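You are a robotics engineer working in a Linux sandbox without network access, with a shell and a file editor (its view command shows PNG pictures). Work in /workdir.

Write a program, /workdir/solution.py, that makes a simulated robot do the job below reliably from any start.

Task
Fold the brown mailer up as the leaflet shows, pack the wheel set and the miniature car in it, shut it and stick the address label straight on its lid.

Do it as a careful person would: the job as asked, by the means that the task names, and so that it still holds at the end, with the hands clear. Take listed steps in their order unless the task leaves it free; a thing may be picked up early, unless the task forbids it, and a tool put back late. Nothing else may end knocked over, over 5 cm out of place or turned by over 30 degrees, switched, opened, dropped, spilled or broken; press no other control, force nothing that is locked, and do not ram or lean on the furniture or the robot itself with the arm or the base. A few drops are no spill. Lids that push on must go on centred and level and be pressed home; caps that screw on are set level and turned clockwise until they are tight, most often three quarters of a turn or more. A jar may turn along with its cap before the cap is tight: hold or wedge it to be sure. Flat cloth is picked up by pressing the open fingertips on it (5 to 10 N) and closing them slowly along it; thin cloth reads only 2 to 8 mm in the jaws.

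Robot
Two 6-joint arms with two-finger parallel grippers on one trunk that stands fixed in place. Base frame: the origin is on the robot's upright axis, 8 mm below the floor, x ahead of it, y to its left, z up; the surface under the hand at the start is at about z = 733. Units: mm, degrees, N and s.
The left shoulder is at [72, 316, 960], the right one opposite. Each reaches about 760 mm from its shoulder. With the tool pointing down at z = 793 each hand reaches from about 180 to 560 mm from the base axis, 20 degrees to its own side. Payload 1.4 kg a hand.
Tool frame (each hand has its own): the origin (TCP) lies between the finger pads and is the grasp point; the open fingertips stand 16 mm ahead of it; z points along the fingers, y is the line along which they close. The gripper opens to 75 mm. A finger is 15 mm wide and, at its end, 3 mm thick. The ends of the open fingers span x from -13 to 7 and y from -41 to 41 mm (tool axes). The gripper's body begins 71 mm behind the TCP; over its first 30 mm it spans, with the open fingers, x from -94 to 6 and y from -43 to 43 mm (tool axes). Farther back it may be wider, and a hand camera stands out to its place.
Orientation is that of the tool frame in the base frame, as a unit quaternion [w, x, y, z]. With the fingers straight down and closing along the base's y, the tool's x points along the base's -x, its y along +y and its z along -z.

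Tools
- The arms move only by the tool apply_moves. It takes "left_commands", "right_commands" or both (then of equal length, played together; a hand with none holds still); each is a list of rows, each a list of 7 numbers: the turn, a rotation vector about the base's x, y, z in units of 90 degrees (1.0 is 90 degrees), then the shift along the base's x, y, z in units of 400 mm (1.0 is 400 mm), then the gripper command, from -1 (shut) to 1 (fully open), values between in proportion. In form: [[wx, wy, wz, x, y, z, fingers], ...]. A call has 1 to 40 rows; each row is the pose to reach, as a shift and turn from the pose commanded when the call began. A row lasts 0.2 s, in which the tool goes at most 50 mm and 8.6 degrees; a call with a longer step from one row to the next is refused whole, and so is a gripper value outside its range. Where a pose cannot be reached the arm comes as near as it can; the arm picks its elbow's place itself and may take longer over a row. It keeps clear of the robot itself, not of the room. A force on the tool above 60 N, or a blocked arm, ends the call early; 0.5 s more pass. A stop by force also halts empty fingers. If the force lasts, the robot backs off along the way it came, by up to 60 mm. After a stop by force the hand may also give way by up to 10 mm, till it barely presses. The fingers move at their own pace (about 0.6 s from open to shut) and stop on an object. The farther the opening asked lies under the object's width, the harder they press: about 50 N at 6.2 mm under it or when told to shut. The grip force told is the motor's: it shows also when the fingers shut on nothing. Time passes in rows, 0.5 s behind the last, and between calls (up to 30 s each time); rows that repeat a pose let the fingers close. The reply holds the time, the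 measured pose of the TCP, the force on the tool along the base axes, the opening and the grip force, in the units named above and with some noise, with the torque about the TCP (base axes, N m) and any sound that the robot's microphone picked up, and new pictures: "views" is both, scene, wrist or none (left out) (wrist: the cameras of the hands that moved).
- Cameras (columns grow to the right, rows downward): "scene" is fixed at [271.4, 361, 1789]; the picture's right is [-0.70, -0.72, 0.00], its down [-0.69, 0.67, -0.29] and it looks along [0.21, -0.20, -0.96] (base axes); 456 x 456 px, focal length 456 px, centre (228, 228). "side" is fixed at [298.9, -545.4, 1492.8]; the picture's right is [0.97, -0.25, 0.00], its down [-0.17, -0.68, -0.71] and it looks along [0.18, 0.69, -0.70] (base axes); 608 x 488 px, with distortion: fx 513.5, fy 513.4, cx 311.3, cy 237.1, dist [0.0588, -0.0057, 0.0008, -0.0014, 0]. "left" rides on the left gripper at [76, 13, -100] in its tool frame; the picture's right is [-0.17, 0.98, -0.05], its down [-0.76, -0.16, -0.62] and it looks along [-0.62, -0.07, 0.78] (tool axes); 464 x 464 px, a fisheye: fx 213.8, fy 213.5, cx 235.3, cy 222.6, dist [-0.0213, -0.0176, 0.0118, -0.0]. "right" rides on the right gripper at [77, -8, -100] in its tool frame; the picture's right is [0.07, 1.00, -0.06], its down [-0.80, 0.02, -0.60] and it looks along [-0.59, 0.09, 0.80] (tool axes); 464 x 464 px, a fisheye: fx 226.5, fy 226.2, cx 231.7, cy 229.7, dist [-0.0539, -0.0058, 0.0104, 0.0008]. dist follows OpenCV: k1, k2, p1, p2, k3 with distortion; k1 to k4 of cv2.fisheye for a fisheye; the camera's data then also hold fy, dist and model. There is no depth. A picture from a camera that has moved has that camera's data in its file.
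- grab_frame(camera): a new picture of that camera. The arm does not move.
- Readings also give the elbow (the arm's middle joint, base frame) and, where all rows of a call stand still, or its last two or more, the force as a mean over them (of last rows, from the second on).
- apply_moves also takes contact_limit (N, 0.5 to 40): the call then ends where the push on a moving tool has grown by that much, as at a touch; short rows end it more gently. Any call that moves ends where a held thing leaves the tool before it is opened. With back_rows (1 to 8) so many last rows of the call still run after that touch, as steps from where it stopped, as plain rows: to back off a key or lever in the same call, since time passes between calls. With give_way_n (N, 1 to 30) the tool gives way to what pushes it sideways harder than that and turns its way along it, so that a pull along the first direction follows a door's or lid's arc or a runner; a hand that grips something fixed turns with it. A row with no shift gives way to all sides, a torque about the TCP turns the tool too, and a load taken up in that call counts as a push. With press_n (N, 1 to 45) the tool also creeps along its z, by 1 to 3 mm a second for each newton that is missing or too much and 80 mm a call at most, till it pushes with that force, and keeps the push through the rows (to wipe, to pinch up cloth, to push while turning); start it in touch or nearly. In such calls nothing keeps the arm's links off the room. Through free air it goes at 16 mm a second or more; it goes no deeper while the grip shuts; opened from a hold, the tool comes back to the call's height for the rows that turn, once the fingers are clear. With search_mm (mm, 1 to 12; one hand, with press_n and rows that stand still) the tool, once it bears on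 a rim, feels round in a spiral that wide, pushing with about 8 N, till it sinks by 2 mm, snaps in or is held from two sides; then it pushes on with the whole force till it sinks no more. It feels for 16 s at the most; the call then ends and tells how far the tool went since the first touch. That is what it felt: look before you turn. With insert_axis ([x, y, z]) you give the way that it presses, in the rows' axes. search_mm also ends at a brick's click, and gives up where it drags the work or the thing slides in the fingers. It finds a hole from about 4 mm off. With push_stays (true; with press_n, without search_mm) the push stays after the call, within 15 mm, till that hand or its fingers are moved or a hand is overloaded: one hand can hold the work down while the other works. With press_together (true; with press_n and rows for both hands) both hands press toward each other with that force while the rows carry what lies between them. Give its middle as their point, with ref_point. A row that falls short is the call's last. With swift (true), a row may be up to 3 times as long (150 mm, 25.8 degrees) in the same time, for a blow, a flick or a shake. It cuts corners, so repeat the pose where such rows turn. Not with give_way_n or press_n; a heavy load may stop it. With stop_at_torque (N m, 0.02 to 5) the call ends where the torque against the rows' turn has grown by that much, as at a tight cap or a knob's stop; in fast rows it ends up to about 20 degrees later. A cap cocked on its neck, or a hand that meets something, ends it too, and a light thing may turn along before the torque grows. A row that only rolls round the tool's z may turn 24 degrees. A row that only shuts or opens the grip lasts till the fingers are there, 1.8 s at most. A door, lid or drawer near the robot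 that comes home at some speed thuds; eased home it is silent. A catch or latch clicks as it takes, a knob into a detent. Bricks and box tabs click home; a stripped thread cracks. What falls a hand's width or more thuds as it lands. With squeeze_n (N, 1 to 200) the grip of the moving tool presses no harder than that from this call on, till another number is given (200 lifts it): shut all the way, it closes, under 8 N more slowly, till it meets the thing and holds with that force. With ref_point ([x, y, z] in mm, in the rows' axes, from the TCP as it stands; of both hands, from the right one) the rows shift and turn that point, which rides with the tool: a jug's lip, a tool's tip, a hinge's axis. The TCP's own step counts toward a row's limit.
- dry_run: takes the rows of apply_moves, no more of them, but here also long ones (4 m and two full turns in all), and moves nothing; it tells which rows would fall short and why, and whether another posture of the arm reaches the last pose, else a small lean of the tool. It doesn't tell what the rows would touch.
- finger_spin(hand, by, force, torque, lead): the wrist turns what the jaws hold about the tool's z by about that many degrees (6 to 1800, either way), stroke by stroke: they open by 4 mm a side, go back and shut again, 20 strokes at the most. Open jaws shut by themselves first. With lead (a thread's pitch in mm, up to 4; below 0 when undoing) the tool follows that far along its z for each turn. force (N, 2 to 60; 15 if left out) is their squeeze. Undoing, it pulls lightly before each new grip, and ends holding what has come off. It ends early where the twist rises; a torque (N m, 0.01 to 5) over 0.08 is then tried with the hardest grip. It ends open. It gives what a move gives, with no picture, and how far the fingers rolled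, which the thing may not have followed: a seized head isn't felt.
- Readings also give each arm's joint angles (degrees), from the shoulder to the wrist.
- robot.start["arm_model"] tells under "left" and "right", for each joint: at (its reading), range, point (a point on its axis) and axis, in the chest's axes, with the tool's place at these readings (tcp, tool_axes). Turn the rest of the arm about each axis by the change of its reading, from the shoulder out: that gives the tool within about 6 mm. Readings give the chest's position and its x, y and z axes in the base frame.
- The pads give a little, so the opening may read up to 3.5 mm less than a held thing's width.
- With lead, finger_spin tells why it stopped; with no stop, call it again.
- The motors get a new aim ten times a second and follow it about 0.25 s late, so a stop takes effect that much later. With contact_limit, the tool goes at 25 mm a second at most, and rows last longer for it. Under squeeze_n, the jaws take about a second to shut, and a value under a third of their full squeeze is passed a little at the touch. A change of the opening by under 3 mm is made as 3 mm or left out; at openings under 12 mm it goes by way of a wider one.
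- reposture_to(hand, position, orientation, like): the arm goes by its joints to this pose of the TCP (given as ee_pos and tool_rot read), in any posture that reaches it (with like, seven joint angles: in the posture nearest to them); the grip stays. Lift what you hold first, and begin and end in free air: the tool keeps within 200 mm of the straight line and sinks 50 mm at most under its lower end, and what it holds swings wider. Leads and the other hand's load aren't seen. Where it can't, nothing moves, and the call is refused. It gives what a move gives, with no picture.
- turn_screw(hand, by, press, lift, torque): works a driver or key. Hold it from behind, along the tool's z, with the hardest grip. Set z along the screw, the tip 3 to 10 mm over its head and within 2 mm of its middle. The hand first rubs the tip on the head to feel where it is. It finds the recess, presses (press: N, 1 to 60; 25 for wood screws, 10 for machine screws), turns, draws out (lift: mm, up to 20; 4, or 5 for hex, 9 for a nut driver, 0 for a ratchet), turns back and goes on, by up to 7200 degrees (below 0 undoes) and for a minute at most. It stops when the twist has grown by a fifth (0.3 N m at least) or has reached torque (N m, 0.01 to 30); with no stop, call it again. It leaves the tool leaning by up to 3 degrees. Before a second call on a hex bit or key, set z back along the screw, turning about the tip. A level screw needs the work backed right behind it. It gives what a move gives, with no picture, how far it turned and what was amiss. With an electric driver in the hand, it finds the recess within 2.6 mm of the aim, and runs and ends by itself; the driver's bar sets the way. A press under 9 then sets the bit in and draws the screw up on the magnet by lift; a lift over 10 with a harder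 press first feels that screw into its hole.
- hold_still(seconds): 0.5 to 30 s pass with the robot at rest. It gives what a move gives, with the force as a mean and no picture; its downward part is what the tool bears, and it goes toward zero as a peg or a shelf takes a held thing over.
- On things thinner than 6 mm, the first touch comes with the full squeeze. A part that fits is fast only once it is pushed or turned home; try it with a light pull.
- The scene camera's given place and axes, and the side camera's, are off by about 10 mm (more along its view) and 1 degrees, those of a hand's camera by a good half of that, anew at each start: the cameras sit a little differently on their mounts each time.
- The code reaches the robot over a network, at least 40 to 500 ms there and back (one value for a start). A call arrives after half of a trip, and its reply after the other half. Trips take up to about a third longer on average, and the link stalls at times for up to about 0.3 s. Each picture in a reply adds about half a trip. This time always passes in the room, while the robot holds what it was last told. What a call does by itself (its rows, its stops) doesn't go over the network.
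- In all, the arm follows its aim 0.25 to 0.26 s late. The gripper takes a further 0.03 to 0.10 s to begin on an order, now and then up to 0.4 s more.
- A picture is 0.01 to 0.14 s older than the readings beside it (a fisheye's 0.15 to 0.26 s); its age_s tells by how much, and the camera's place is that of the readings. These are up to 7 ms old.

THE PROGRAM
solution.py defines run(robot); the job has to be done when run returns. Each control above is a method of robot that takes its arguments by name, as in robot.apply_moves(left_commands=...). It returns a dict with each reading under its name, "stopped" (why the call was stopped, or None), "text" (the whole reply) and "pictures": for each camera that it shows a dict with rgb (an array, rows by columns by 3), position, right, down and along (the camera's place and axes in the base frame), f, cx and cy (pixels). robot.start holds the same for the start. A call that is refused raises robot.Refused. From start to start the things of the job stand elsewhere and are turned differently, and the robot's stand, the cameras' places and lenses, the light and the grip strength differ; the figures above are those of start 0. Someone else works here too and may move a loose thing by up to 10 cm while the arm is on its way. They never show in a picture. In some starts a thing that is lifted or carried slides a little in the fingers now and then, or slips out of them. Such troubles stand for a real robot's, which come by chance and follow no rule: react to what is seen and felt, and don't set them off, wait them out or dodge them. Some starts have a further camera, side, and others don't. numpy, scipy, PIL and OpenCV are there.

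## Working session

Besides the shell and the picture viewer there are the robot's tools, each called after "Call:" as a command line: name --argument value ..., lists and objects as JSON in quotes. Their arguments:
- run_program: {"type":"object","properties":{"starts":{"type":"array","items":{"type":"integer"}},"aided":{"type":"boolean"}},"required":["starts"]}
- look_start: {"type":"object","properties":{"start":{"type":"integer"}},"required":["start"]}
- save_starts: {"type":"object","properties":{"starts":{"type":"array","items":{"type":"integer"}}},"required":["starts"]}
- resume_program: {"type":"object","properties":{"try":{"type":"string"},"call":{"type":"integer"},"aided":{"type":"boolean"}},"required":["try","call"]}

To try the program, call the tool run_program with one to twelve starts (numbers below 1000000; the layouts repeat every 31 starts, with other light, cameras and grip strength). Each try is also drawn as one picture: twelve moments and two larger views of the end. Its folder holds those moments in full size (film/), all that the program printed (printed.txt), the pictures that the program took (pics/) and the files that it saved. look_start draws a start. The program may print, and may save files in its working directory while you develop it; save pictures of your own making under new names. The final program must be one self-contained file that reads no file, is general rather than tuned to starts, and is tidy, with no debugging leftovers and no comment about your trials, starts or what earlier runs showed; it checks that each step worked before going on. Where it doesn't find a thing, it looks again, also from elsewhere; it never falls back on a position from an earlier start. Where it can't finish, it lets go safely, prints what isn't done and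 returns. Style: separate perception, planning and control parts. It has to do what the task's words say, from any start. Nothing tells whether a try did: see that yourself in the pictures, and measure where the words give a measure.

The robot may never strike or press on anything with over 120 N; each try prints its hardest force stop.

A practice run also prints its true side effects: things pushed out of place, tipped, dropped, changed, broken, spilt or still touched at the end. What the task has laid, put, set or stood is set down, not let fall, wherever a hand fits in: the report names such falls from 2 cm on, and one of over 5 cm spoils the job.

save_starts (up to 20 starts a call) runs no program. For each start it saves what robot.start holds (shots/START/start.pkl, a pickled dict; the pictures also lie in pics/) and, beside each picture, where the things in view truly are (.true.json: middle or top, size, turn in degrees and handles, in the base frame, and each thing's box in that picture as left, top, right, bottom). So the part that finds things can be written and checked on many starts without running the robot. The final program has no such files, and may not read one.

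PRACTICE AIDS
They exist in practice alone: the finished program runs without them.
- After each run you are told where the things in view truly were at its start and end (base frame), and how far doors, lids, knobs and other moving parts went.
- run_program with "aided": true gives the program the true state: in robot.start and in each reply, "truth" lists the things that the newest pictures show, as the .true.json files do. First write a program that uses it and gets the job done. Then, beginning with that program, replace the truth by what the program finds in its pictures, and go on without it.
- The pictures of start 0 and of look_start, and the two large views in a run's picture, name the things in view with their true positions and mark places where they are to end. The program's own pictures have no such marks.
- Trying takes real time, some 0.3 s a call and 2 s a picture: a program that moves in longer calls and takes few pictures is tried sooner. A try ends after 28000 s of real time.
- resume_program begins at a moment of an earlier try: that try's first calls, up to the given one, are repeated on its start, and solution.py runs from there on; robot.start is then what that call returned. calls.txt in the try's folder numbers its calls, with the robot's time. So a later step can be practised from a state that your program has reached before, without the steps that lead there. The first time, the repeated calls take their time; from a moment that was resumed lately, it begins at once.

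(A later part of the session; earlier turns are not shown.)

```bash
cd /workdir && cat src/50_paths.py src/52_folds.py
```

```text
# =====================================================================================================
# Planning: poses and paths of the fingertips
# =====================================================================================================

FAST, BRISK, SLOW, CREEP = 200.0, 100.0, 45.0, 20.0
FULL_SQUEEZE = 200


class Step:
    """A waypoint: pose of the fingertips, opening (None keeps it), and a force to exert so far behind the tips."""

    def __init__(self, pose, grip=None, push=(0, 0, 0), behind=0.0):
        self.pose, self.grip, self.push, self.behind = pose, grip, np.array(push, float), behind

    def toward(self, other, share):
        return Step(self.pose.toward(other.pose, share), self.grip + share * (other.grip - self.grip),
                    self.push + share * (other.push - self.push), max(self.behind, other.behind))

    def within(self, frame):
        return Step(frame @ self.pose, self.grip, frame.R @ self.push, self.behind)


class Move:
    """Steps or poses for one hand in one go, then `rest` rows at rest; with `snap` the new opening is asked for at once."""

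    def __init__(self, hand, steps, speed=SLOW, rest=0, snap=False, **options):
        self.hand, self.steps = hand, [step if isinstance(step, Step) else Step(step) for step in steps]
        self.options = dict(options, speed=speed, rest=rest, snap=snap)


def pointing(tip, camera, lean=(0, 0)):
    """Fingers down at a point, the camera on the given side, the hand leaning by so many degrees along x and y."""
    side = unit((camera[0], camera[1], 0))
    return Pose(tip, turn(np.cross(Z, (lean[0], lean[1], 0))) @ np.array([side, np.cross(side, Z), -Z]).T)


def viewing(arm, target, distance, camera, lean):
    """A pose from which the camera sees the target past the fingers; it lies nearer or farther where it has to."""
    homeward = unit((arm_foot(arm.hand) - target)[:2])
    poses = []
    for extra in sorted(range(-44, 50, 4), key=abs):
        pose = pointing(target, unit(camera[:2]) + max(extra, 0) / 80 * homeward, vec(*lean[:2]) + extra * homeward)
        back = distance + 1.5 * max(extra, 0)
        poses.append(Pose(pose @ (0.25 * back - 47, 0, -back), pose.R))
    return max(poses, key=lambda pose: min(arm.reserves(pose).min(), JOINT_RESERVE + 1))


def resting(hand, table_height):
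    return pointing((230, 500 * SIDE[hand], table_height + 250), (-1, -0.5 * SIDE[hand]))


FIRST_VIEWS = ((0, 25, 0), (75, 15, 15), (60, -10, 35), (0, 10, 40), (-80, 5, 25), (-70, 35, 0), (-10, 10, -12))
WORKING_VIEWS = ((0, 0, 0), (80, 20, 15), (75, -15, 15), (70, 0, 48), (0, 0, 45), (10, 32, 40), (-90, 0, 25), (-80, 45, 0),
                 (0, 45, 0), (0, 20, -15))


def calibration_views(arm, blank, views, distance):
    """Views of the blank; each is given as the camera's turn inward and the lean toward the robot and outward."""
    side, target = SIDE[arm.hand], blank.pose @ (0, 55, 0)
    axes = turn((bearing(target - arm_foot(arm.hand)) + 38 * side) * Z)
    return [viewing(arm, target, distance, axes @ (-cos(roll), -side * sin(roll), 0), axes @ (-back, side * out, 0))
            for roll, back, out in views]


# =====================================================================================================
# Planning: the folds, as moves in the mailer's frame
#
# The long walls are folded with the lid toward the left arm, all the rest with the lid away from the robot.
# A crease keeps about two thirds of a bend that is held for some seconds, so each panel is taken far past its place.
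# =====================================================================================================

CROSSWISE, FACING = 0.0, -90.0
NEAR_END, NEAR_SIDE = (-1, 0), (0, -1)
DWELL = 25


def spring(stiffness, angle, radius):
    """Force with which a panel pushes back, that far from its crease."""
    return stiffness * np.radians(np.clip(angle, 0, 0.42 * max(angle, 0) + 7)) / radius


def beside_long_wall(hand):
    return Move(hand, [Step(pointing((-30, 250 * SIDE[hand], 170), NEAR_END, (-10, 20 * SIDE[hand])), 0)], FAST)


def beside_end(hand, distance=230):
    return Move(hand, [Step(pointing((distance * END[hand], -40, 150), NEAR_SIDE, (15 * END[hand], -15)), 0)], FAST)


def hold_down(hand, spot, camera, lean, force, grip=0, height=40):
    tip = pointing((*spot, 0), camera, lean)
    tip.p[2] = CARD / 2 + np.abs(tip.R[2, :2]) @ (7, grip / 2 + 2.4)
    return [Move(hand, [Step(tip.shifted(height * Z), grip)], FAST), Move(hand, [tip.shifted(8 * Z)], BRISK),
            Move(hand, [tip, Step(tip, grip, -force * Z)], rest=1)]


def prise(hand, panel):
    """One finger holds the card down just inside a crease; the other takes the panel by its edge and rolls it up."""
    end = END[hand]
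    crease, outward, width, camera, lean = {
        'flap': (FLAP_HINGE * Y, Y, FLAP_EDGE - FLAP_HINGE, NEAR_END, (-10, 0)),
        'front': (vec(-45, -HALF_DEPTH, 0), -Y, 63.1, NEAR_END, (-24, 0)),
        'inner': (end * TOP_HINGE * X, end * X, INNER_EDGE - TOP_HINGE, NEAR_SIDE, (0, -22))}[panel]
    span, wide = min(width + 6.4, OPEN), min(width + 14, OPEN)

    def at(roll, grip, down=0.0, inward=0.0, out=0.0, up=0.0):
        rolled = turn(np.cross(outward, Z) * (roll - 2.3))
        axes = rolled @ pointing(Z, camera, lean).R
        tip = crease + (out - 6.4) * outward + (CARD / 2 + up + 7 * abs(axes[2, 0])) * Z + rolled @ outward * span / 2
        return Step(Pose(tip, axes), grip, -inward * outward - down * Z)

    return [Move(hand, [at(-4, span, out=7, up=90)], FAST), Move(hand, [at(-4, span, out=7, up=20)], BRISK),
            Move(hand, [at(-4, span, out=7, up=5), at(-4, span, 2, out=7, up=5)], rest=1),
            Move(hand, [at(-4, span, 1.5, 3 if panel == 'inner' else 1.5, up=5)], CREEP, rest=1),
            Move(hand, [at(0, span, 3, 2), at(2, span, 30, 3)], rest=1),
            Move(hand, [at(roll, 0, 30) for roll in np.linspace(3, 44, 6)], snap=True, squeeze_n=9),
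            Move(hand, [at(roll, 0, 30) for roll in (34, 24, 15)]),
            Move(hand, [at(15, wide, 10), at(15, wide, 5, out=3)], rest=2, snap=True, squeeze_n=FULL_SQUEEZE),
            Move(hand, [at(15, wide, out=3, up=5), at(15, wide, out=10, up=15), at(5, wide, out=10, up=90)], BRISK)]


def on_long_wall(outward, u, angle, radius, lean, push=1.0):
    """Shut fingers against the outside of the back or front wall."""
    along, inward = vec(0, outward * cos(angle), sin(angle)), vec(0, -outward * sin(angle), cos(angle))
    tip = vec(u, outward * HALF_DEPTH, 0) + radius * along - inward * (0, 4, 3)
    return Step(pointing(tip, NEAR_END, (0, outward * lean)), 0, push * spring(170, angle, radius) * inward)


def overfold(hand, u, sweep, effort):
    outward, first_lean, lean = SIDE[hand], sweep[0][2], sweep[-1][2]
    pressed = Step(on_long_wall(outward, u, 151, 47, lean - 5).pose, 0, effort * vec(0, -7 * outward, -16))
    back = [on_long_wall(outward, u, angle, 47, np.interp(angle, [60, 145], [first_lean, lean]), 0) for angle in (145, 130, 110, 90, 60)]
    return [Move(hand, [on_long_wall(outward, u, *place) for place in sweep]), Move(hand, [pressed], rest=DWELL), Move(hand, back)]


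def take_flap():
    def under(angle, grip, lean, radius=42):
        finger = vec(-30, FLAP_HINGE + radius * cos(angle), radius * sin(angle))
        return Step(pointing(finger + vec(0, -cos(lean), sin(lean)) * max(grip - CARD, 0) / 2, NEAR_END, (0, lean)), grip)

    outside = under(5, 22, 45, 70)
    return [Move(LEFT, [Step(outside.pose.shifted(40 * Z), 22)], FAST),
            Move(LEFT, [outside, under(7, 22, 45), under(25, 22, 48), under(38, 22, 52)]), Move(LEFT, [under(38, 0, 52)], rest=2)]


def swing_lid():
    """Raises the back wall by the flap, with lid and wall drawn taut, so that only the wall's own crease bends."""
    def at(angle, taut=1.0):
        along, lean = vec(0, cos(angle), sin(angle)), np.interp(angle, [0, 40, 130], [52, 50, 10]) if taut else 10
        tip = vec(-30, HALF_DEPTH, 0) + 166 * along + 42 * vec(0, sin(lean), cos(lean))
        return Step(pointing(tip, NEAR_END, (0, lean)), 0, taut * (6 * along + spring(170, angle, 120) * np.cross(X, along)))

    last = at(80, 0).pose
    return [Move(LEFT, [at(angle) for angle in range(0, 141, 10)], BRISK, rest=DWELL),
            Move(LEFT, [at(angle, 0) for angle in range(130, 79, -10)], BRISK), Move(LEFT, [Step(last, 50)], rest=2),
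            Move(LEFT, [last.shifted(60 * Z), last.shifted((0, 130, 50))], BRISK)]


def set_back_wall(effort):
    sweep = ((60, 47, 55, 0), (75, 45, 52, 0), (90, 45, 42, 0.4), (110, 45, 35, 0.8), (130, 45, 30), (140, 45, 25))
    return [Move(LEFT, [on_long_wall(1, -20, 40, 130, 45, 0), on_long_wall(1, -20, 45, 75, 55, 0)], FAST),
            *overfold(LEFT, -20, sweep, effort), beside_long_wall(LEFT)]


def set_front_wall(effort):
    """The wall is raised at its near end, where the leaning hand has room, and bent over beyond the hand that holds the floor."""
    outside = [pointing((-35, -HALF_DEPTH - out, w), NEAR_END, (0, -45)) for out, w in ((78, 40), (73, 4), (58, 4))]
    up = [on_long_wall(-1, -35, *place) for place in ((20, 54, 55), (35, 50, 60), (50, 47, 55), (70, 45, 45), (90, 45, 40), (70, 47, 40, 0),
                                                      (45, 47, 40, 0))]
    sweep = ((45, 47, 40, 0), (70, 46, 40, 0.6), (90, 45, 40), (110, 45, 40), (125, 45, 40), (140, 45, 40))
    return [Move(RIGHT, [Step(outside[0], 0)], FAST), Move(RIGHT, outside[1:] + up), *overfold(RIGHT, 45, sweep, effort),
            beside_long_wall(RIGHT)]


def grip_front_wall(hand, u=45, w=36, lean=25, force=10):
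    """The hand comes in from the front, leaning out of the way of a flap that overhangs the box."""
    end = END[hand]

    def at(aside, v, up, forward):
        return pointing((end * (u + aside), v, w + up), (end, 0), (end * lean, forward))

    tip = at(0, -HALF_DEPTH, 0, 2)
    return [Move(hand, [Step(at(60, -100, 70, -20), 40), at(5, -62, 48, -22)], FAST), Move(hand, [at(0, -50, 2, -18), tip], BRISK),
            Move(hand, [Step(tip, 0)], rest=3, squeeze_n=FULL_SQUEEZE), Move(hand, [Step(tip, 0, -force * Z)])]


def grip_end_wall(hand):
    tip = pointing((85 * END[hand], -5, 35), NEAR_SIDE, (0, -25))
    return [Move(hand, [Step(tip.shifted((0, -15, 55)), 36)], FAST), Move(hand, [tip], BRISK),
            Move(hand, [Step(tip, 0)], rest=3, squeeze_n=25), Move(hand, [Step(tip, 0, -12 * Z)])]


def fold_ear(hand, wall):
    end, outward = END[hand], {'front': -1, 'back': 1}[wall]
    leans = {'front': ((15, 15, 15, 15), (-30, -17, -10, 5)), 'back': ((30, 25, 20, 10), (5, -12, -20, -30))}[wall]

    def at(angle, radius=38, push=1.0, up=0.0):
        behind = vec(end * sin(angle), outward * cos(angle), 0)
        tip = vec(end * (EAR_HINGE + radius * cos(angle)), outward * (55 - radius * sin(angle)), 16 + up)
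        lean = [np.interp(angle, [0, 60, 90, 150], values) for values in leans] * vec(end, 1)
        return Step(pointing(tip + behind * (CARD / 2 + np.abs(behind) @ (7, 2.4, 0)), (-end, -0.27), lean), 0,
                    -push * spring(57, angle, radius) * behind)

    return [Move(hand, [at(0, 100, up=70), at(-50, 70, up=60)], FAST), Move(hand, [at(-50, 50)], BRISK),
            Move(hand, [at(angle) for angle in range(-45, 91, 15)]), Move(hand, [at(angle) for angle in range(105, 166, 15)], rest=DWELL),
            Move(hand, [at(angle, push=0) for angle in range(150, 89, -15)]), Move(hand, [at(90, push=0, up=65)], BRISK)]


def draw_walls_in(hand):
    """Folding the ears has eased the long walls outward; the fingers draw them back by the tops of the ears."""
    def at(angle, force=0.0, up=0.0):
        v, w = HALF_DEPTH + 64.5 * cos(angle + 35.5), 64.5 * sin(angle + 35.5) + 5 + up
        return Step(pointing((64 * END[hand], 0, w), (-END[hand], 0), (44 * END[hand], 0)), min(OPEN, 2 * v - 2), -force * Z)

    return [Move(hand, [Step(pointing((130 * END[hand], -20, 110), (-END[hand], 0), (35 * END[hand], 0)), 60), at(79, up=25)], FAST),
            Move(hand, [at(79), at(79, 8)], rest=2), Move(hand, [at(84, 8), at(88, 8)], CREEP, rest=3),
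            Move(hand, [at(92, 8), at(96, 8)], CREEP, rest=3), Move(hand, [at(96), at(96, up=45)])]


def on_end_wall(hand, out, w, lean, span=0.0, push=(0, 0), tilt=1.0):
    """One finger so far outside an end of the floor and so high, the other one a span farther out."""
    end = END[hand]
    leaning = turn(end * lean * Y)
    axes = leaning @ pointing(Z, NEAR_SIDE, (0, -20 - 27 * tilt)).R
    tip = vec(end * (HALF_LENGTH + out), 38 * tilt - 8, w) + leaning @ (end * span / 2, 0, 0)
    return Step(Pose(tip, axes), span, (end * push[0], 0, push[1]))


def astride_end_wall(hand, span=0.0, force=0.0, lean=0.0, up=0.0):
    """The fingers on both sides of the doubled wall, shut or a span apart, and the palm on its top."""
    width = max(span, 9.7)
    step = on_end_wall(hand, 2 - width * cos(lean), 20 + up + width * sin(lean), lean, width)
    return Step(step.pose, span, -force * Z, behind=74)


def roll_end_wall(hand, lying):
    """Raises the outer wall, from flat or from half up, and leads the inner wall down over the ears."""
    def between(inner, outer, push=(0, 0)):
        across = vec(*outer) - inner
        return on_end_wall(hand, *inner, -bearing(across), min(OPEN, np.hypot(*across)), push)

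    under = [on_end_wall(hand, *place, tilt=0) for place in ((145, 45, 30), (140, 4, 30), (124, 4, 30), (114, 12, 37), (106, 24, 46))]
    up = [on_end_wall(hand, out, w, lean, 0, (-w / 150, out / 150), tilt)
          for out, w, lean, tilt in ((96, 44, 53, 0.1), (78, 68, 60, 0.3), (50, 90, 62, 0.7), (12, 103, 60, 1))]
    over = []
    for angle in range(15, 106, 15):
        out, w, radius = (np.interp(angle, [0, 90, 135], values) for values in ((4, 2, -2), (68, 66, 68), (40, 36, 39)))
        outer = np.interp(angle, [15, 45, 135], [25, 8, 4]), np.interp(angle, [15, 90, 135], [50, 30, 15])
        over.append(between((out - radius * sin(angle), w + radius * cos(angle)), outer, (-2 * cos(angle), -2 * sin(angle))))
    over += [between((-34, 48), (3, 20), (1, -2)), between((-28, 38), (3, 18), (2, -3))]
    over += [astride_end_wall(hand, span, 3, lean) for span, lean in ((34, 30), (30, 20), (28, 10), (28, 0))]
    path = under + up + over if lying else [between((50, 90), (80, 22)), between((0, 98), (30, 30))] + over[2:]
    return [Move(hand, path[:1], FAST), Move(hand, path[1:], rest=2)]


def square_end_wall(hand):
    """The palm bends the top strip square; a slanting strip wedges on the ears."""
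    apart = astride_end_wall(hand, 28, 3)
    return [Move(hand, [apart], rest=2, squeeze_n=FULL_SQUEEZE), Move(hand, [astride_end_wall(hand, 28, 20)], rest=DWELL),
            Move(hand, [apart], rest=1)]


def squeeze_end_wall(hand):
    return [Move(hand, [astride_end_wall(hand, force=3)], rest=5, snap=True, squeeze_n=10)]


def ease_end_wall(hand, up):
    """The tabs jam on the floor unless the fingers draw the inner wall up a little as they squeeze it."""
    return [Move(hand, [astride_end_wall(hand, up=up)], rest=3, squeeze_n=min(50, 8 + 4 * up))]


def press_end_wall(hand, force):
    """The palm presses the wall down, the fingers only guiding it, so that its tabs enter the floor."""
    light, hard = (astride_end_wall(hand, force=value) for value in (10, force))
    firm = light.toward(hard, 0.7)
    return [Move(hand, [light], rest=2, squeeze_n=6), Move(hand, [firm] * 5 + [hard] * 10 + [light], rest=2)]


def leave_end_wall(hand):
    free = [pointing((u * END[hand], v, w), NEAR_SIDE, (0, -25)) for u, v, w in ((80, -10, 40), (85, -25, 95))]
    return [Move(hand, [astride_end_wall(hand)]), Move(hand, [astride_end_wall(hand, 40)], rest=2, squeeze_n=FULL_SQUEEZE),
            Move(hand, free, BRISK)]


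def flap_hinge(lid):
    return vec(0, HALF_DEPTH, HEIGHT) + (FLAP_HINGE - LID_HINGE) * vec(0, -sin(lid), cos(lid))


def on_flap(turned, lid, grip=0.0, out=0.0):
    """The left hand, from the end of the box, on the flap that is turned forward from upright."""
    return Step(Pose(flap_hinge(lid), turn(turned * X)) @ pointing((-35 - out, 0, 32 + 0.7 * out), X, (-55, 0)), grip)


def crease_flap(lid, flap):
    return [Move(LEFT, [on_flap(lid + flap, lid, 50, out=100)], FAST), Move(LEFT, [on_flap(lid + flap, lid, 50)], BRISK),
            Move(LEFT, [on_flap(lid + flap, lid)], rest=3),
            Move(LEFT, [on_flap(*angles) for angles in np.linspace((lid + flap, lid), (86, -50), 9)], BRISK, rest=DWELL),
            Move(LEFT, [on_flap(80, lid) for lid in (-35, -20, -5, 8)], BRISK), Move(LEFT, [on_flap(78, -2), on_flap(78, -2, 50)], rest=2),
            Move(LEFT, [on_flap(78, -2, 50, out=110)], BRISK), Move(LEFT, [on_flap(5, 0, OPEN, out=130)], FAST)]


def crease_wing(hand):
    """One finger sweeps the wing round to the lid while the other backs the lid."""
    end = END[hand]

    def at(angle, push=1.0, out=0.0, radius=41):
        u, v = WING_HINGE + radius * cos(angle) + 4 * sin(angle) + out, HALF_DEPTH - radius * sin(angle) + 4 * cos(angle)
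        span = OPEN if angle < 90 else min(OPEN, np.interp(angle, [90, 110], [75, 56]) - v)
        force = push * spring(110, angle, radius)
        return Step(pointing((end * u, v + span / 2, 123 + 0.6 * out), (-end, 0), (55 * end, 0)), span,
                    (-end * force * sin(angle), -force * max(cos(angle), 0), 0))

    return [Move(hand, [at(-20, out=60)], FAST), Move(hand, [at(-20)], BRISK), Move(hand, [at(angle) for angle in range(0, 91, 15)]),
            Move(hand, [at(angle) for angle in (*range(100, 161, 10), 165)], rest=DWELL),
            Move(hand, [at(angle, 0) for angle in range(150, 89, -15)]), Move(hand, [at(90, 0, out=90)], BRISK)]


def shut_lid(start=0.0):
    """Astride the flap's crease the left hand bends the flap in behind the front wall; then it presses the lid down."""
    upright = pointing(Z, X, (-10, 0)).R

    def on_lid(lid):
        normal = vec(0, cos(lid), sin(lid))
        return flap_hinge(lid) + 45 * vec(0, sin(lid), -cos(lid)) + CARD / 2 * normal - 15 * X, normal

    def astride(lid, flap, wide=False, up=0.0):
        (behind, normal), along = on_lid(lid), vec(0, -sin(lid + flap), cos(lid + flap))
        on_the_flap = flap_hinge(lid) + (36 if wide else 31) * along - CARD / 2 * np.cross(X, along) - 15 * X
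        leaning = turn(max(-12, bearing((behind - on_the_flap)[1:])) * X)
        span = OPEN if wide else min(OPEN, (behind - on_the_flap) @ normal / (leaning[:, 1] @ normal))
        return Step(Pose(on_the_flap + leaning[:, 1] * span / 2 + up * Z, leaning @ upright), span, -min(lid / 8, 2) * Z)

    def pressing(lid, lean, force, span=OPEN):
        (point, normal), leaning = on_lid(lid), turn(lean * X)
        return Step(Pose(point - leaning[:, 1] * span / 2, leaning @ upright), span, -force * normal)

    tuck = [(start + 6, 95)] + [angles for angles in ((20, 105), (30, 113), (40, 118), (50, 120), (58, 118), (66, 110), (73, 101))
                                if angles[0] > start + 6]
    return [Move(LEFT, [Step(pointing((-170, -20, 230), X, (-30, 0)), OPEN), astride(start, 72, True, 25)], FAST),
            Move(LEFT, [astride(start + 3, 85, True)]), *[Move(LEFT, [astride(*angles)], rest=1) for angles in tuck],
            Move(LEFT, [pressing(75, 12, 3.5, 58), pressing(78, 3, 4)], rest=2),
            Move(LEFT, [pressing(85, 5, 5), pressing(90, 10, 6)], CREEP, rest=3),
            Move(LEFT, [pressing(90, 10, 20)], rest=DWELL), Move(LEFT, [pressing(90, 10, 0), pressing(70, 10, 0)])]


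HOLD_FOR_LID = hold_down(RIGHT, (10, -20), NEAR_END, (0, -52), 35)
HOLD_FOR_BACK_WALL = hold_down(RIGHT, (-10, -46), NEAR_END, (0, -54), 25, height=12)
HOLD_FOR_FRONT_WALL = [Move(LEFT, [pointing((-50, v, w), NEAR_END, (-10, 0)) for v, w in ((130, 270), (-15, 265), (-15, 100))], FAST),
                       *hold_down(LEFT, (-50, 14), NEAR_END, (-12, -2), 45, height=50)]
HOLD_FOR_EARS = hold_down(RIGHT, (150, -15), NEAR_SIDE, (0, -22), 28, grip=40, height=80)
HOLD_FOR_ROLLING = hold_down(RIGHT, (45, -15), NEAR_SIDE, (20, -24), 20, height=80)
HOLD_BY_LEFT_WALL = grip_end_wall(LEFT)
HOLD_BY_FRONT_WALL = {hand: grip_front_wall(hand) for hand in HANDS}
GRIP_FOR_TURNING = grip_front_wall(LEFT, u=30, w=32, lean=14, force=1)
```

```bash
cd /workdir && cat src/54_goods.py src/56_stations.py
```

```text
# =====================================================================================================
# Planning: the goods and the label
# =====================================================================================================

PACKING_LEAN, GRASP_HEIGHT = 30.0, 7.0
PACKING_PLACES = {WHEEL_SET: 24.0, CAR: -34.0}


class Grasp:
    """The left fingers across a good, leaning along it toward the camera's side."""

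    def __init__(self, good, yaw, lean, roll=0.0):
        self.lean, self.opening = lean, min(OPEN, good.size[1] + 28)
        tip = pointing((-3, 0, GRASP_HEIGHT + abs(sin(roll)) * self.opening / 3), X, (lean, 0))
        self.hold = Pose(tip.p, turn(roll * X) @ tip.R)
        self.pose = level_pose(*good.pose.p, yaw) @ self.hold


def plan_grasp(arm, good, others, reserve):
    """The squarest grasp that the arm reaches with room for the fingers, one that leans enough for packing first; or None."""
    options = [(abs(lean - PACKING_LEAN) + 100 * (lean < PACKING_LEAN) + abs(skew) + 2 * abs(roll), good.pose.yaw + flip + skew, lean, roll)
               for lean, flip, skew, roll in product((0, 10, 20, 30, 36, 42, 48), (0, 180), (0, -8, 8, -16, 16), (0, -5, 5, -10, 10))]
    for _, *angles in sorted(options):
        grasp = Grasp(good, *angles)
        if min(arm.reserves(grasp.pose.shifted(w * Z)).min() for w in (0, 50)) > reserve:
            for grasp.opening in (grasp.opening, good.size[1] + 14):
                if all(other.distance(grasp.pose @ gripper_hull(grasp.opening)).min() > 2 for other in others):
                    return grasp
    return None


def take_good(grasp):
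    return [Move(LEFT, [Step(grasp.pose.shifted(60 * Z), grasp.opening)], FAST), Move(LEFT, [grasp.pose], BRISK, rest=1),
            Move(LEFT, [Step(grasp.pose, 0)], rest=5, squeeze_n=20)]


def set_good_down(pose, width):
    return [Move(LEFT, [pose.shifted(2 * Z)], rest=1, carrying=True), Move(LEFT, [Step(pose, 0, -3 * Z)], rest=1),
            Move(LEFT, [Step(pose.shifted(2 * Z), min(OPEN, width + 12))], rest=3, snap=True, squeeze_n=FULL_SQUEEZE),
            Move(LEFT, [pose.shifted(50 * Z), pose.shifted(85 * Z)], BRISK)]


def packing_pose(name, grasp):
    return level_pose(PACKING_PLACES[name], 1.3 * (grasp.lean - PACKING_LEAN) - 4, CARD, -90) @ grasp.hold


def way_into_box(start, inside):
    """Round the left end of the box and over its end wall, in the box's frame."""
    round_the_end = [Pose((min(start.p[0], -230), start.p[1], 40), start.R)] if start.p[1] > 0 else []
    over = ((-210, -10, 60), (-160, -15, 92), (inside.p[0], -15, 92), inside.p + 45 * Z)
    return [start.shifted(33 * Z), *round_the_end, *[Pose(point, inside.R) for point in over]]


def rake(good):
    """Draws a good that lies too far off for a grasp toward the left shoulder."""
    homeward = unit((arm_foot(LEFT) - good.pose.p) * (1, 1, 0))
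    behind = np.max((good.pose.p - good.footprint()) @ homeward)
    tip = pointing(good.pose.p - (behind + 24) * homeward + 6 * Z, np.cross(homeward, Z), 50 * homeward)
    return [Move(LEFT, [Step(tip.shifted(45 * Z), 0)], FAST), Move(LEFT, [tip, tip.shifted(110 * homeward)]),
            Move(LEFT, [tip.shifted(100 * homeward + 60 * Z)], BRISK)]


LABEL_PLACE = Pose((0, 0, 63))
PINCH_POINT = vec(0, -27, 0)
LABEL_VIEWS = [pointing((-76 * cos(side), 9 - 76 * sin(side), w), (cos(side), sin(side))) for w in (170, 200, 235) for side in (-90, -127, -50)]


class Pinch:
    """The right fingers on the label's free end: the camera on one side, the hand swung aside in the plane of the jaws.

    Its moves are given in the frame of the label as it lies flat, on the feeder or on the lid.
    """

    def __init__(self, side, swing, tilt):
        self.tilt, self.lowest = tilt, 12 + 0.3 * max(side * swing, 0)
        self.awkwardness = abs(swing) / 3 + tilt / 2 - 2 * side
        self.hold = pointing(PINCH_POINT, side * X, (0, -90)) @ Pose(R=turn(side * swing * Y))

    @staticmethod
    def label_at(v, w, tilt):
        return Pose((0, v, w), turn(-tilt * X)) @ Pose(-PINCH_POINT)

    def at(self, v, w, tilt, grip=0.0):
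        """The lower fingertip at this place."""
        return Step(self.label_at(v, w, tilt) @ self.hold.shifted(grip / 2 * Z), grip)

    def peel(self):
        """The lower finger comes up from under the overhang, so that the label bends and isn't pushed end on."""
        under = 4 + 12 * sin(self.tilt) / cos(self.tilt)
        wide = (under + 9) / cos(self.tilt)
        return [Move(RIGHT, [self.at(-38, 40, self.tilt, wide)], FAST), Move(RIGHT, [self.at(-46, 5, self.tilt, wide)], BRISK),
                Move(RIGHT, [self.at(v, -under, self.tilt, wide) for v in (-44, -28)], rest=1),
                Move(RIGHT, [self.at(-16 - 10 * cos(self.tilt), 10 * sin(self.tilt), self.tilt)], CREEP, rest=4, squeeze_n=FULL_SQUEEZE),
                Move(RIGHT, [self.at(-28, 55, self.tilt)], CREEP), Move(RIGHT, [self.at(-28, 95, self.tilt)])]

    def show(self):
        return [Move(RIGHT, [self.at(-15, 62, 32)], BRISK, rest=4)]

    def lay(self):
        path = [self.at(PINCH_POINT[1] + w ** 2 / 120, w, 27 + w / 8) for w in np.linspace(42, self.lowest, 4)]
        return [Move(RIGHT, path, rest=1)]

    def leave(self):
        path = [self.at(PINCH_POINT[1] + self.lowest ** 2 / 120 - back, self.lowest, 28, 8) for back in (0, 24)]
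        return [Move(RIGHT, path[:1], rest=3), Move(RIGHT, path[1:], CREEP), Move(RIGHT, [path[1].pose.shifted((130, 10, 50))], BRISK)]

    def correct(self, seen):
        """Takes in where the label is seen while it is shown; gives how far it sat askew in the fingers."""
        aside, ahead, *_, skew = difference(self.shown, seen)
        self.hold = level_pose(aside, ahead, 0, skew).inverse() @ self.hold
        return abs(skew)

    shown = label_at(-15, 62, 36)


def plan_pinch(arm, label, places):
    """The squarest pinch that the arm reaches on the feeder and at one of the places where the label may have to go."""
    def lack(moves, frame):
        return max(JOINT_RESERVE + 2 - min(arm.reserves(frame @ step.pose).min() for move in moves for step in move.steps), 0)

    def cost(pinch):
        return pinch.awkwardness + 5 * (lack(pinch.peel()[1:-1], label) + min(lack(pinch.lay() + pinch.leave()[:2], place) for place in places))

    return min((Pinch(*values) for values in product((1, -1), range(-60, 61, 10), (32, 40, 48, 55))), key=cost)


def press_label(u, v, lean):
    def at(w, force=0.0):
        return Step(pointing((u, v, w), NEAR_SIDE, (lean, 0)), 0, -force * Z)

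    return [Move(LEFT, [at(18)], BRISK), Move(LEFT, [at(0), at(0, 8)], rest=2), Move(LEFT, [at(0), at(18)], BRISK)]


PIN_LABEL = press_label(0, 28, -25)[:2]
SMOOTH_LABEL = [move for u, v in ((0, 33), (0, 20), (0, 7), (0, -7), (0, -20), (0, -33), (20, -33), (20, 0), (20, 33), (-20, 33), (-20, 0), (-20, -33))
                for move in press_label(u, v, -15)]


# =====================================================================================================
# Planning: where on the table each part of the work is done, and how the flat blank gets there
# =====================================================================================================

FLAT_OUTLINE = np.vstack(Mailer(Pose()).rims())
BALANCE_POINT = vec(0, 55, 0)


class Workload:
    """What a series of moves asks of the mailer's place: reach, free room, and table under it."""

    LANES = vec(-100, -20, 60, 140, 220)

    def __init__(self, moves, shapes, x, y, yaw):
        self.usual = level_pose(x, y, USUAL_TABLE_HEIGHT, yaw)
        self.tcps = [{hand: self.poses(hand, moves, level_pose(x, lane, USUAL_TABLE_HEIGHT, yaw)) for hand in HANDS} for lane in self.LANES]
        steps = [step for move in moves for step in move.steps]
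        hull = np.vstack([step.pose @ np.vstack([gripper_hull(step.grip or 0), CAMERA_HULL]) for step in steps]
                         + [rim for angles in shapes for rim in Mailer(Pose(), angles).rims()])
        self.hull = 10 * np.unique(np.round(hull / 10), axis=0)
        self.feet = np.array([step.pose @ (0, side * (step.grip or 0) / 2, 0) for step in steps for side in (-1, 1)
                              if step.pose.p[2] < 10 and step.push[2] < -1] + [(u, v, 0) for u in (-70, 70) for v in (-50, 50)])

    @staticmethod
    def poses(hand, moves, place):
        """Where the TCP will be, and where it has to be sent for the soft arm to give each push."""
        def led(step):
            q = arm_joints(hand, step.pose @ -TCP_TO_TIP, step.pose.R)
            torques = push_torques(hand, q, step.pose @ (0, 0, -step.behind), step.push)
            return place.inverse() @ arm_chain(hand, q + torques * (JOINT_GIVE + 1 / JOINT_STIFFNESS))[0]

        steps = [step for move in moves if move.hand == hand and move.options['speed'] < FAST for step in move.steps]
        tcps = [step.pose @ Pose(-TCP_TO_TIP) for step in steps] + [led(step.within(place)) for step in steps if step.push.any()]
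        return np.array([tcp.p for tcp in tcps]), np.array([tcp.R for tcp in tcps])

    def cost(self, pose, table):
        tcps = self.tcps[np.argmin(np.abs(self.LANES - pose.p[1]))]
        left = np.vstack([reserves(hand, pose @ p, pose.R @ R) for hand, (p, R) in tcps.items()])
        short = np.maximum(7 - left.min(axis=1), 0)
        distance, angle = self.usual.gap(pose)
        lacks = (21 - table.clearance(pose @ self.hull).min(), 20 - table.margin(pose @ self.feet).min(), 8 - 3 * left[:, -1].min())
        return 0.3 * short.max() + 3 * short.mean() + toll(lacks) + (distance / 80) ** 2 + (angle / 12) ** 2


def toll(lacks):
    return sum(np.maximum(lack / 5, 0) ** 2 for lack in lacks)


def workloads(pinch):
    walls_up = {'front': 90, 'back': 90}
    rolled = {hand: {hand + ' ' + panel: 90 for panel in ('front ear', 'back ear', 'outer', 'top', 'inner')} for hand in HANDS}

    def end_wall(hand):
        return (prise(hand, 'inner') + fold_ear(hand, 'back') + fold_ear(hand, 'front') + roll_end_wall(hand, True)
                + square_end_wall(hand) + press_end_wall(hand, 44))

    walls = (prise(LEFT, 'flap') + prise(RIGHT, 'front') + HOLD_FOR_LID + take_flap() + swing_lid() + set_back_wall(1)
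             + HOLD_FOR_FRONT_WALL + set_front_wall(1) + GRIP_FOR_TURNING)
    packing = [packing_pose(name, Grasp(Block(Pose(), (75, 50, 20)), 0, PACKING_LEAN)) for name in PACKING_PLACES]
    packing = ([Move(LEFT, packing)] + crease_flap(0, 0)
               + [move for hand in HANDS for move in HOLD_BY_FRONT_WALL[hand] + crease_wing(hand)])
    closing = shut_lid() + [Move(move.hand, [step.within(LABEL_PLACE) for step in move.steps]) for move in pinch.lay() + PIN_LABEL + pinch.leave()[:2]]
    box = {**walls_up, **rolled[LEFT], **rolled[RIGHT]}
    return {'long walls': Workload(walls, [{}], 400, 0, CROSSWISE),
            LEFT: Workload(GRIP_FOR_TURNING + HOLD_FOR_EARS + HOLD_FOR_ROLLING + end_wall(LEFT) + draw_walls_in(LEFT), [walls_up], 420, 0, FACING),
            RIGHT: Workload(HOLD_BY_LEFT_WALL + end_wall(RIGHT), [{**walls_up, **rolled[LEFT]}], 420, 20, FACING),
            'packing': Workload(packing, [box], 420, 20, FACING),
            'closing': Workload(GRIP_FOR_TURNING + closing, [box], 440, 20, FACING)}


def plan_stations(loads, table):
    """A pose of the mailer for each workload; one that follows another keeps its pose unless a shift pays."""
    places = list(product(range(380, 511, 10), range(-120, 221, 20), range(-20, 31, 10)))
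    poses = {name: [level_pose(x, y, table.pose.p[2], load.usual.yaw + skew) for x, y, skew in places] for name, load in loads.items()}
    costs = {name: np.array([load.cost(pose, table) for pose in poses[name]]) for name, load in loads.items()}
    first, *later = loads
    groupings = [np.split(np.array(later, object), 1 + np.flatnonzero(shifts)) for shifts in product((0, 1), repeat=len(later) - 1)]
    best = min(groupings, key=lambda groups: sum(3 + sum(costs[name] for name in group).min() for group in groups))
    return {name: poses[name][np.argmin(sum(costs[member] for member in group))] for group in [[first]] + best for name in group}


class Cage:
    """Two facing nooks of the flat blank; with a fingertip in each, it has to follow the hands."""

    def __init__(self, left, right, risk):
        self.nooks, self.risk = {LEFT: left, RIGHT: right}, risk

    @staticmethod
    def stance(hand, tips):
        """For fingertips at these places: the way to the shoulder, the camera's side, and the lean toward the shoulder.

        The hand leans no more than its reach asks for, since a fingertip that is pushed ahead digs into the table.
        """
        homeward = (arm_foot(hand) - tips) * (1, 1, 0)
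        return unit(homeward), SIDE[hand] * np.cross(unit(homeward), Z), np.interp(np.linalg.norm(homeward, axis=-1), [480, 680], [-10, 40])

    def step(self, hand, blank, w, gap=1.0, down=0.0):
        """The fingertip's edge stays level where the hand leans, or it would ride up onto the card."""
        nook = self.nooks[hand]
        homeward, outward, lean = self.stance(hand, blank @ nook)
        axes = pointing(Z, outward, lean * homeward).R
        tip = nook + np.sign(nook) * (gap + np.abs(blank.R.T @ axes) @ (7, 2.4, 0)) + w * Z
        return Step(Pose(blank @ tip, axes), 0, -down * Z)

    def tolls(self, placed, table):
        """By how much the hands lack reach, room or table under them, for each pose of the blank."""
        lacks, arms = [], []
        for hand, nook in self.nooks.items():
            tips = placed(nook + 12 * np.sign(nook))
            homeward, _, lean = self.stance(hand, tips)
            reach = np.linalg.norm((tips - arm_foot(hand))[..., :2], axis=-1)
            lacks += [(reach - 560) / 20, reach - 640, 240 - reach, 245 - tips[..., 0], 24 - table.margin(tips), 35 - table.clearance(tips)]
            lacks += [15 - table.clearance(tips + (1.2 * lean[..., None] + side) * homeward) for side in (-66, 66)]
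            arms.append([tips + share * (arm_foot(hand) - tips) * (1, 1, 0) for share in (0, 0.2, 0.4)])
        lacks.append((235 - np.min([np.linalg.norm(left - right, axis=-1) for left, right in product(*arms)], axis=0)) / 2)
        return self.risk + toll(lacks)


def cages():
    ear_and_wall, ear_and_wing, wing_and_flap = vec(135, HALF_DEPTH, 0), vec(102, 115, 0), vec(WING_HINGE, 210, 0)
    return [Cage(*(nook * (end, 1, 1), ear_and_wall * (-end, -1, 1))[::order], risk)
            for nook, risk in ((ear_and_wall, 0), (wing_and_flap, 1), (ear_and_wing, 1)) for end in (-1, 1) for order in (1, -1)]


def plan_strokes(start, goal, table):
    """Cages, each with a stretch of poses, that slide the flat blank to its goal past the feeder and without tipping it."""
    new_grip, all_cages = 12.0, cages()
    dx, dy, turned = np.meshgrid(np.arange(-200, 241, 20), np.arange(-320, 341, 20), np.arange(0, 360, 6), indexing='ij')
    x, y, yaw = goal.p[0] + dx, goal.p[1] + dy, goal.yaw + turned

    def placed(point):
        spots = x + 1j * y + np.exp(1j * np.radians(yaw)) * complex(*point[:2])
        return np.stack([spots.real, spots.imag, np.full(x.shape, start.p[2])], axis=-1)

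    room = np.min([table.clearance(placed(point)) for point in FLAT_OUTLINE if np.hypot(*point[:2]) > 110], axis=0)
    tolls = 1 + np.hypot(dx, dy) / 300 + toll([20 - room, 60 - table.margin(placed(BALANCE_POINT))])
    tolls = np.array([tolls + cage.tolls(placed, table) for cage in all_cages])
    there = (dx == 0) & (dy == 0) & (turned == 0)
    to_go = np.where(there, tolls, np.inf)
    for _ in range(90):
        to_go = np.minimum(to_go, tolls + minimum_filter(np.minimum(to_go, to_go.min(axis=0) + tolls + new_grip), (1, 3, 3, 3),
                                                         mode=3 * ['nearest'] + ['wrap']))
    cell = np.unravel_index(np.argmin(np.hypot(x - start.p[0], y - start.p[1]) + np.abs(wrap(yaw - start.yaw))), x.shape)
    strokes, pose = [], start
    while not there[cell]:
        cage, poses = np.argmin([costs[cell] for costs in to_go]), [pose]
        onward = np.minimum(to_go[cage], to_go.min(axis=0) + tolls[cage] + new_grip)
        while onward[cell] == to_go[cage][cell] and not there[cell]:
            near = np.ravel_multi_index(np.add(cell, list(product((0, -1, 1), repeat=3))).T, x.shape, ('clip', 'clip', 'wrap'))
            cell = np.unravel_index(near[np.argmin(onward.flat[near])], x.shape)
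            pose = level_pose(x[cell], y[cell], start.p[2], yaw[cell])
            poses.append(pose)
        strokes.append((all_cages[cage], poses))
    return strokes


def plan_parking(arm, good, others, swept, table, grasp=None):
    """The nearest free place where a good can be set down and taken up again, with its length toward the left shoulder."""
    spots = level_grid(level_pose(450, 300, table.pose.p[2], 0), 250, 450, 10).reshape(-1, 3)
    homeward = (arm_foot(LEFT) - spots) * (1, 1, 0)
    reach, along = np.linalg.norm(homeward, axis=1), unit(homeward)
    outline = spots + [x * along + y * np.cross(Z, along) for x, y in list(product((-1, 0, 1), repeat=2)) * good.size[:2] / 2]
    room = np.min([*swept.query(outline[..., :2])[0] - 20, *table.margin(outline) - 15, table.clearance(spots) - 70, 610 - reach, reach - 290]
                  + [other.distance(spots) - 80 for other in others], axis=0)
    order = np.argsort(0.03 * np.linalg.norm(spots - good.pose.p, axis=1) - np.minimum(room, 15))
    places = (level_pose(*spots[index], bearing(along[index])) for index in order)
    holds = [option.hold for option in (grasp, Grasp(good, 0, PACKING_LEAN)) if option]
    return Block(next(place for place in places if min(arm.reserves(place @ hold).min() for hold in holds) > JOINT_RESERVE + 2), good.size)
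```

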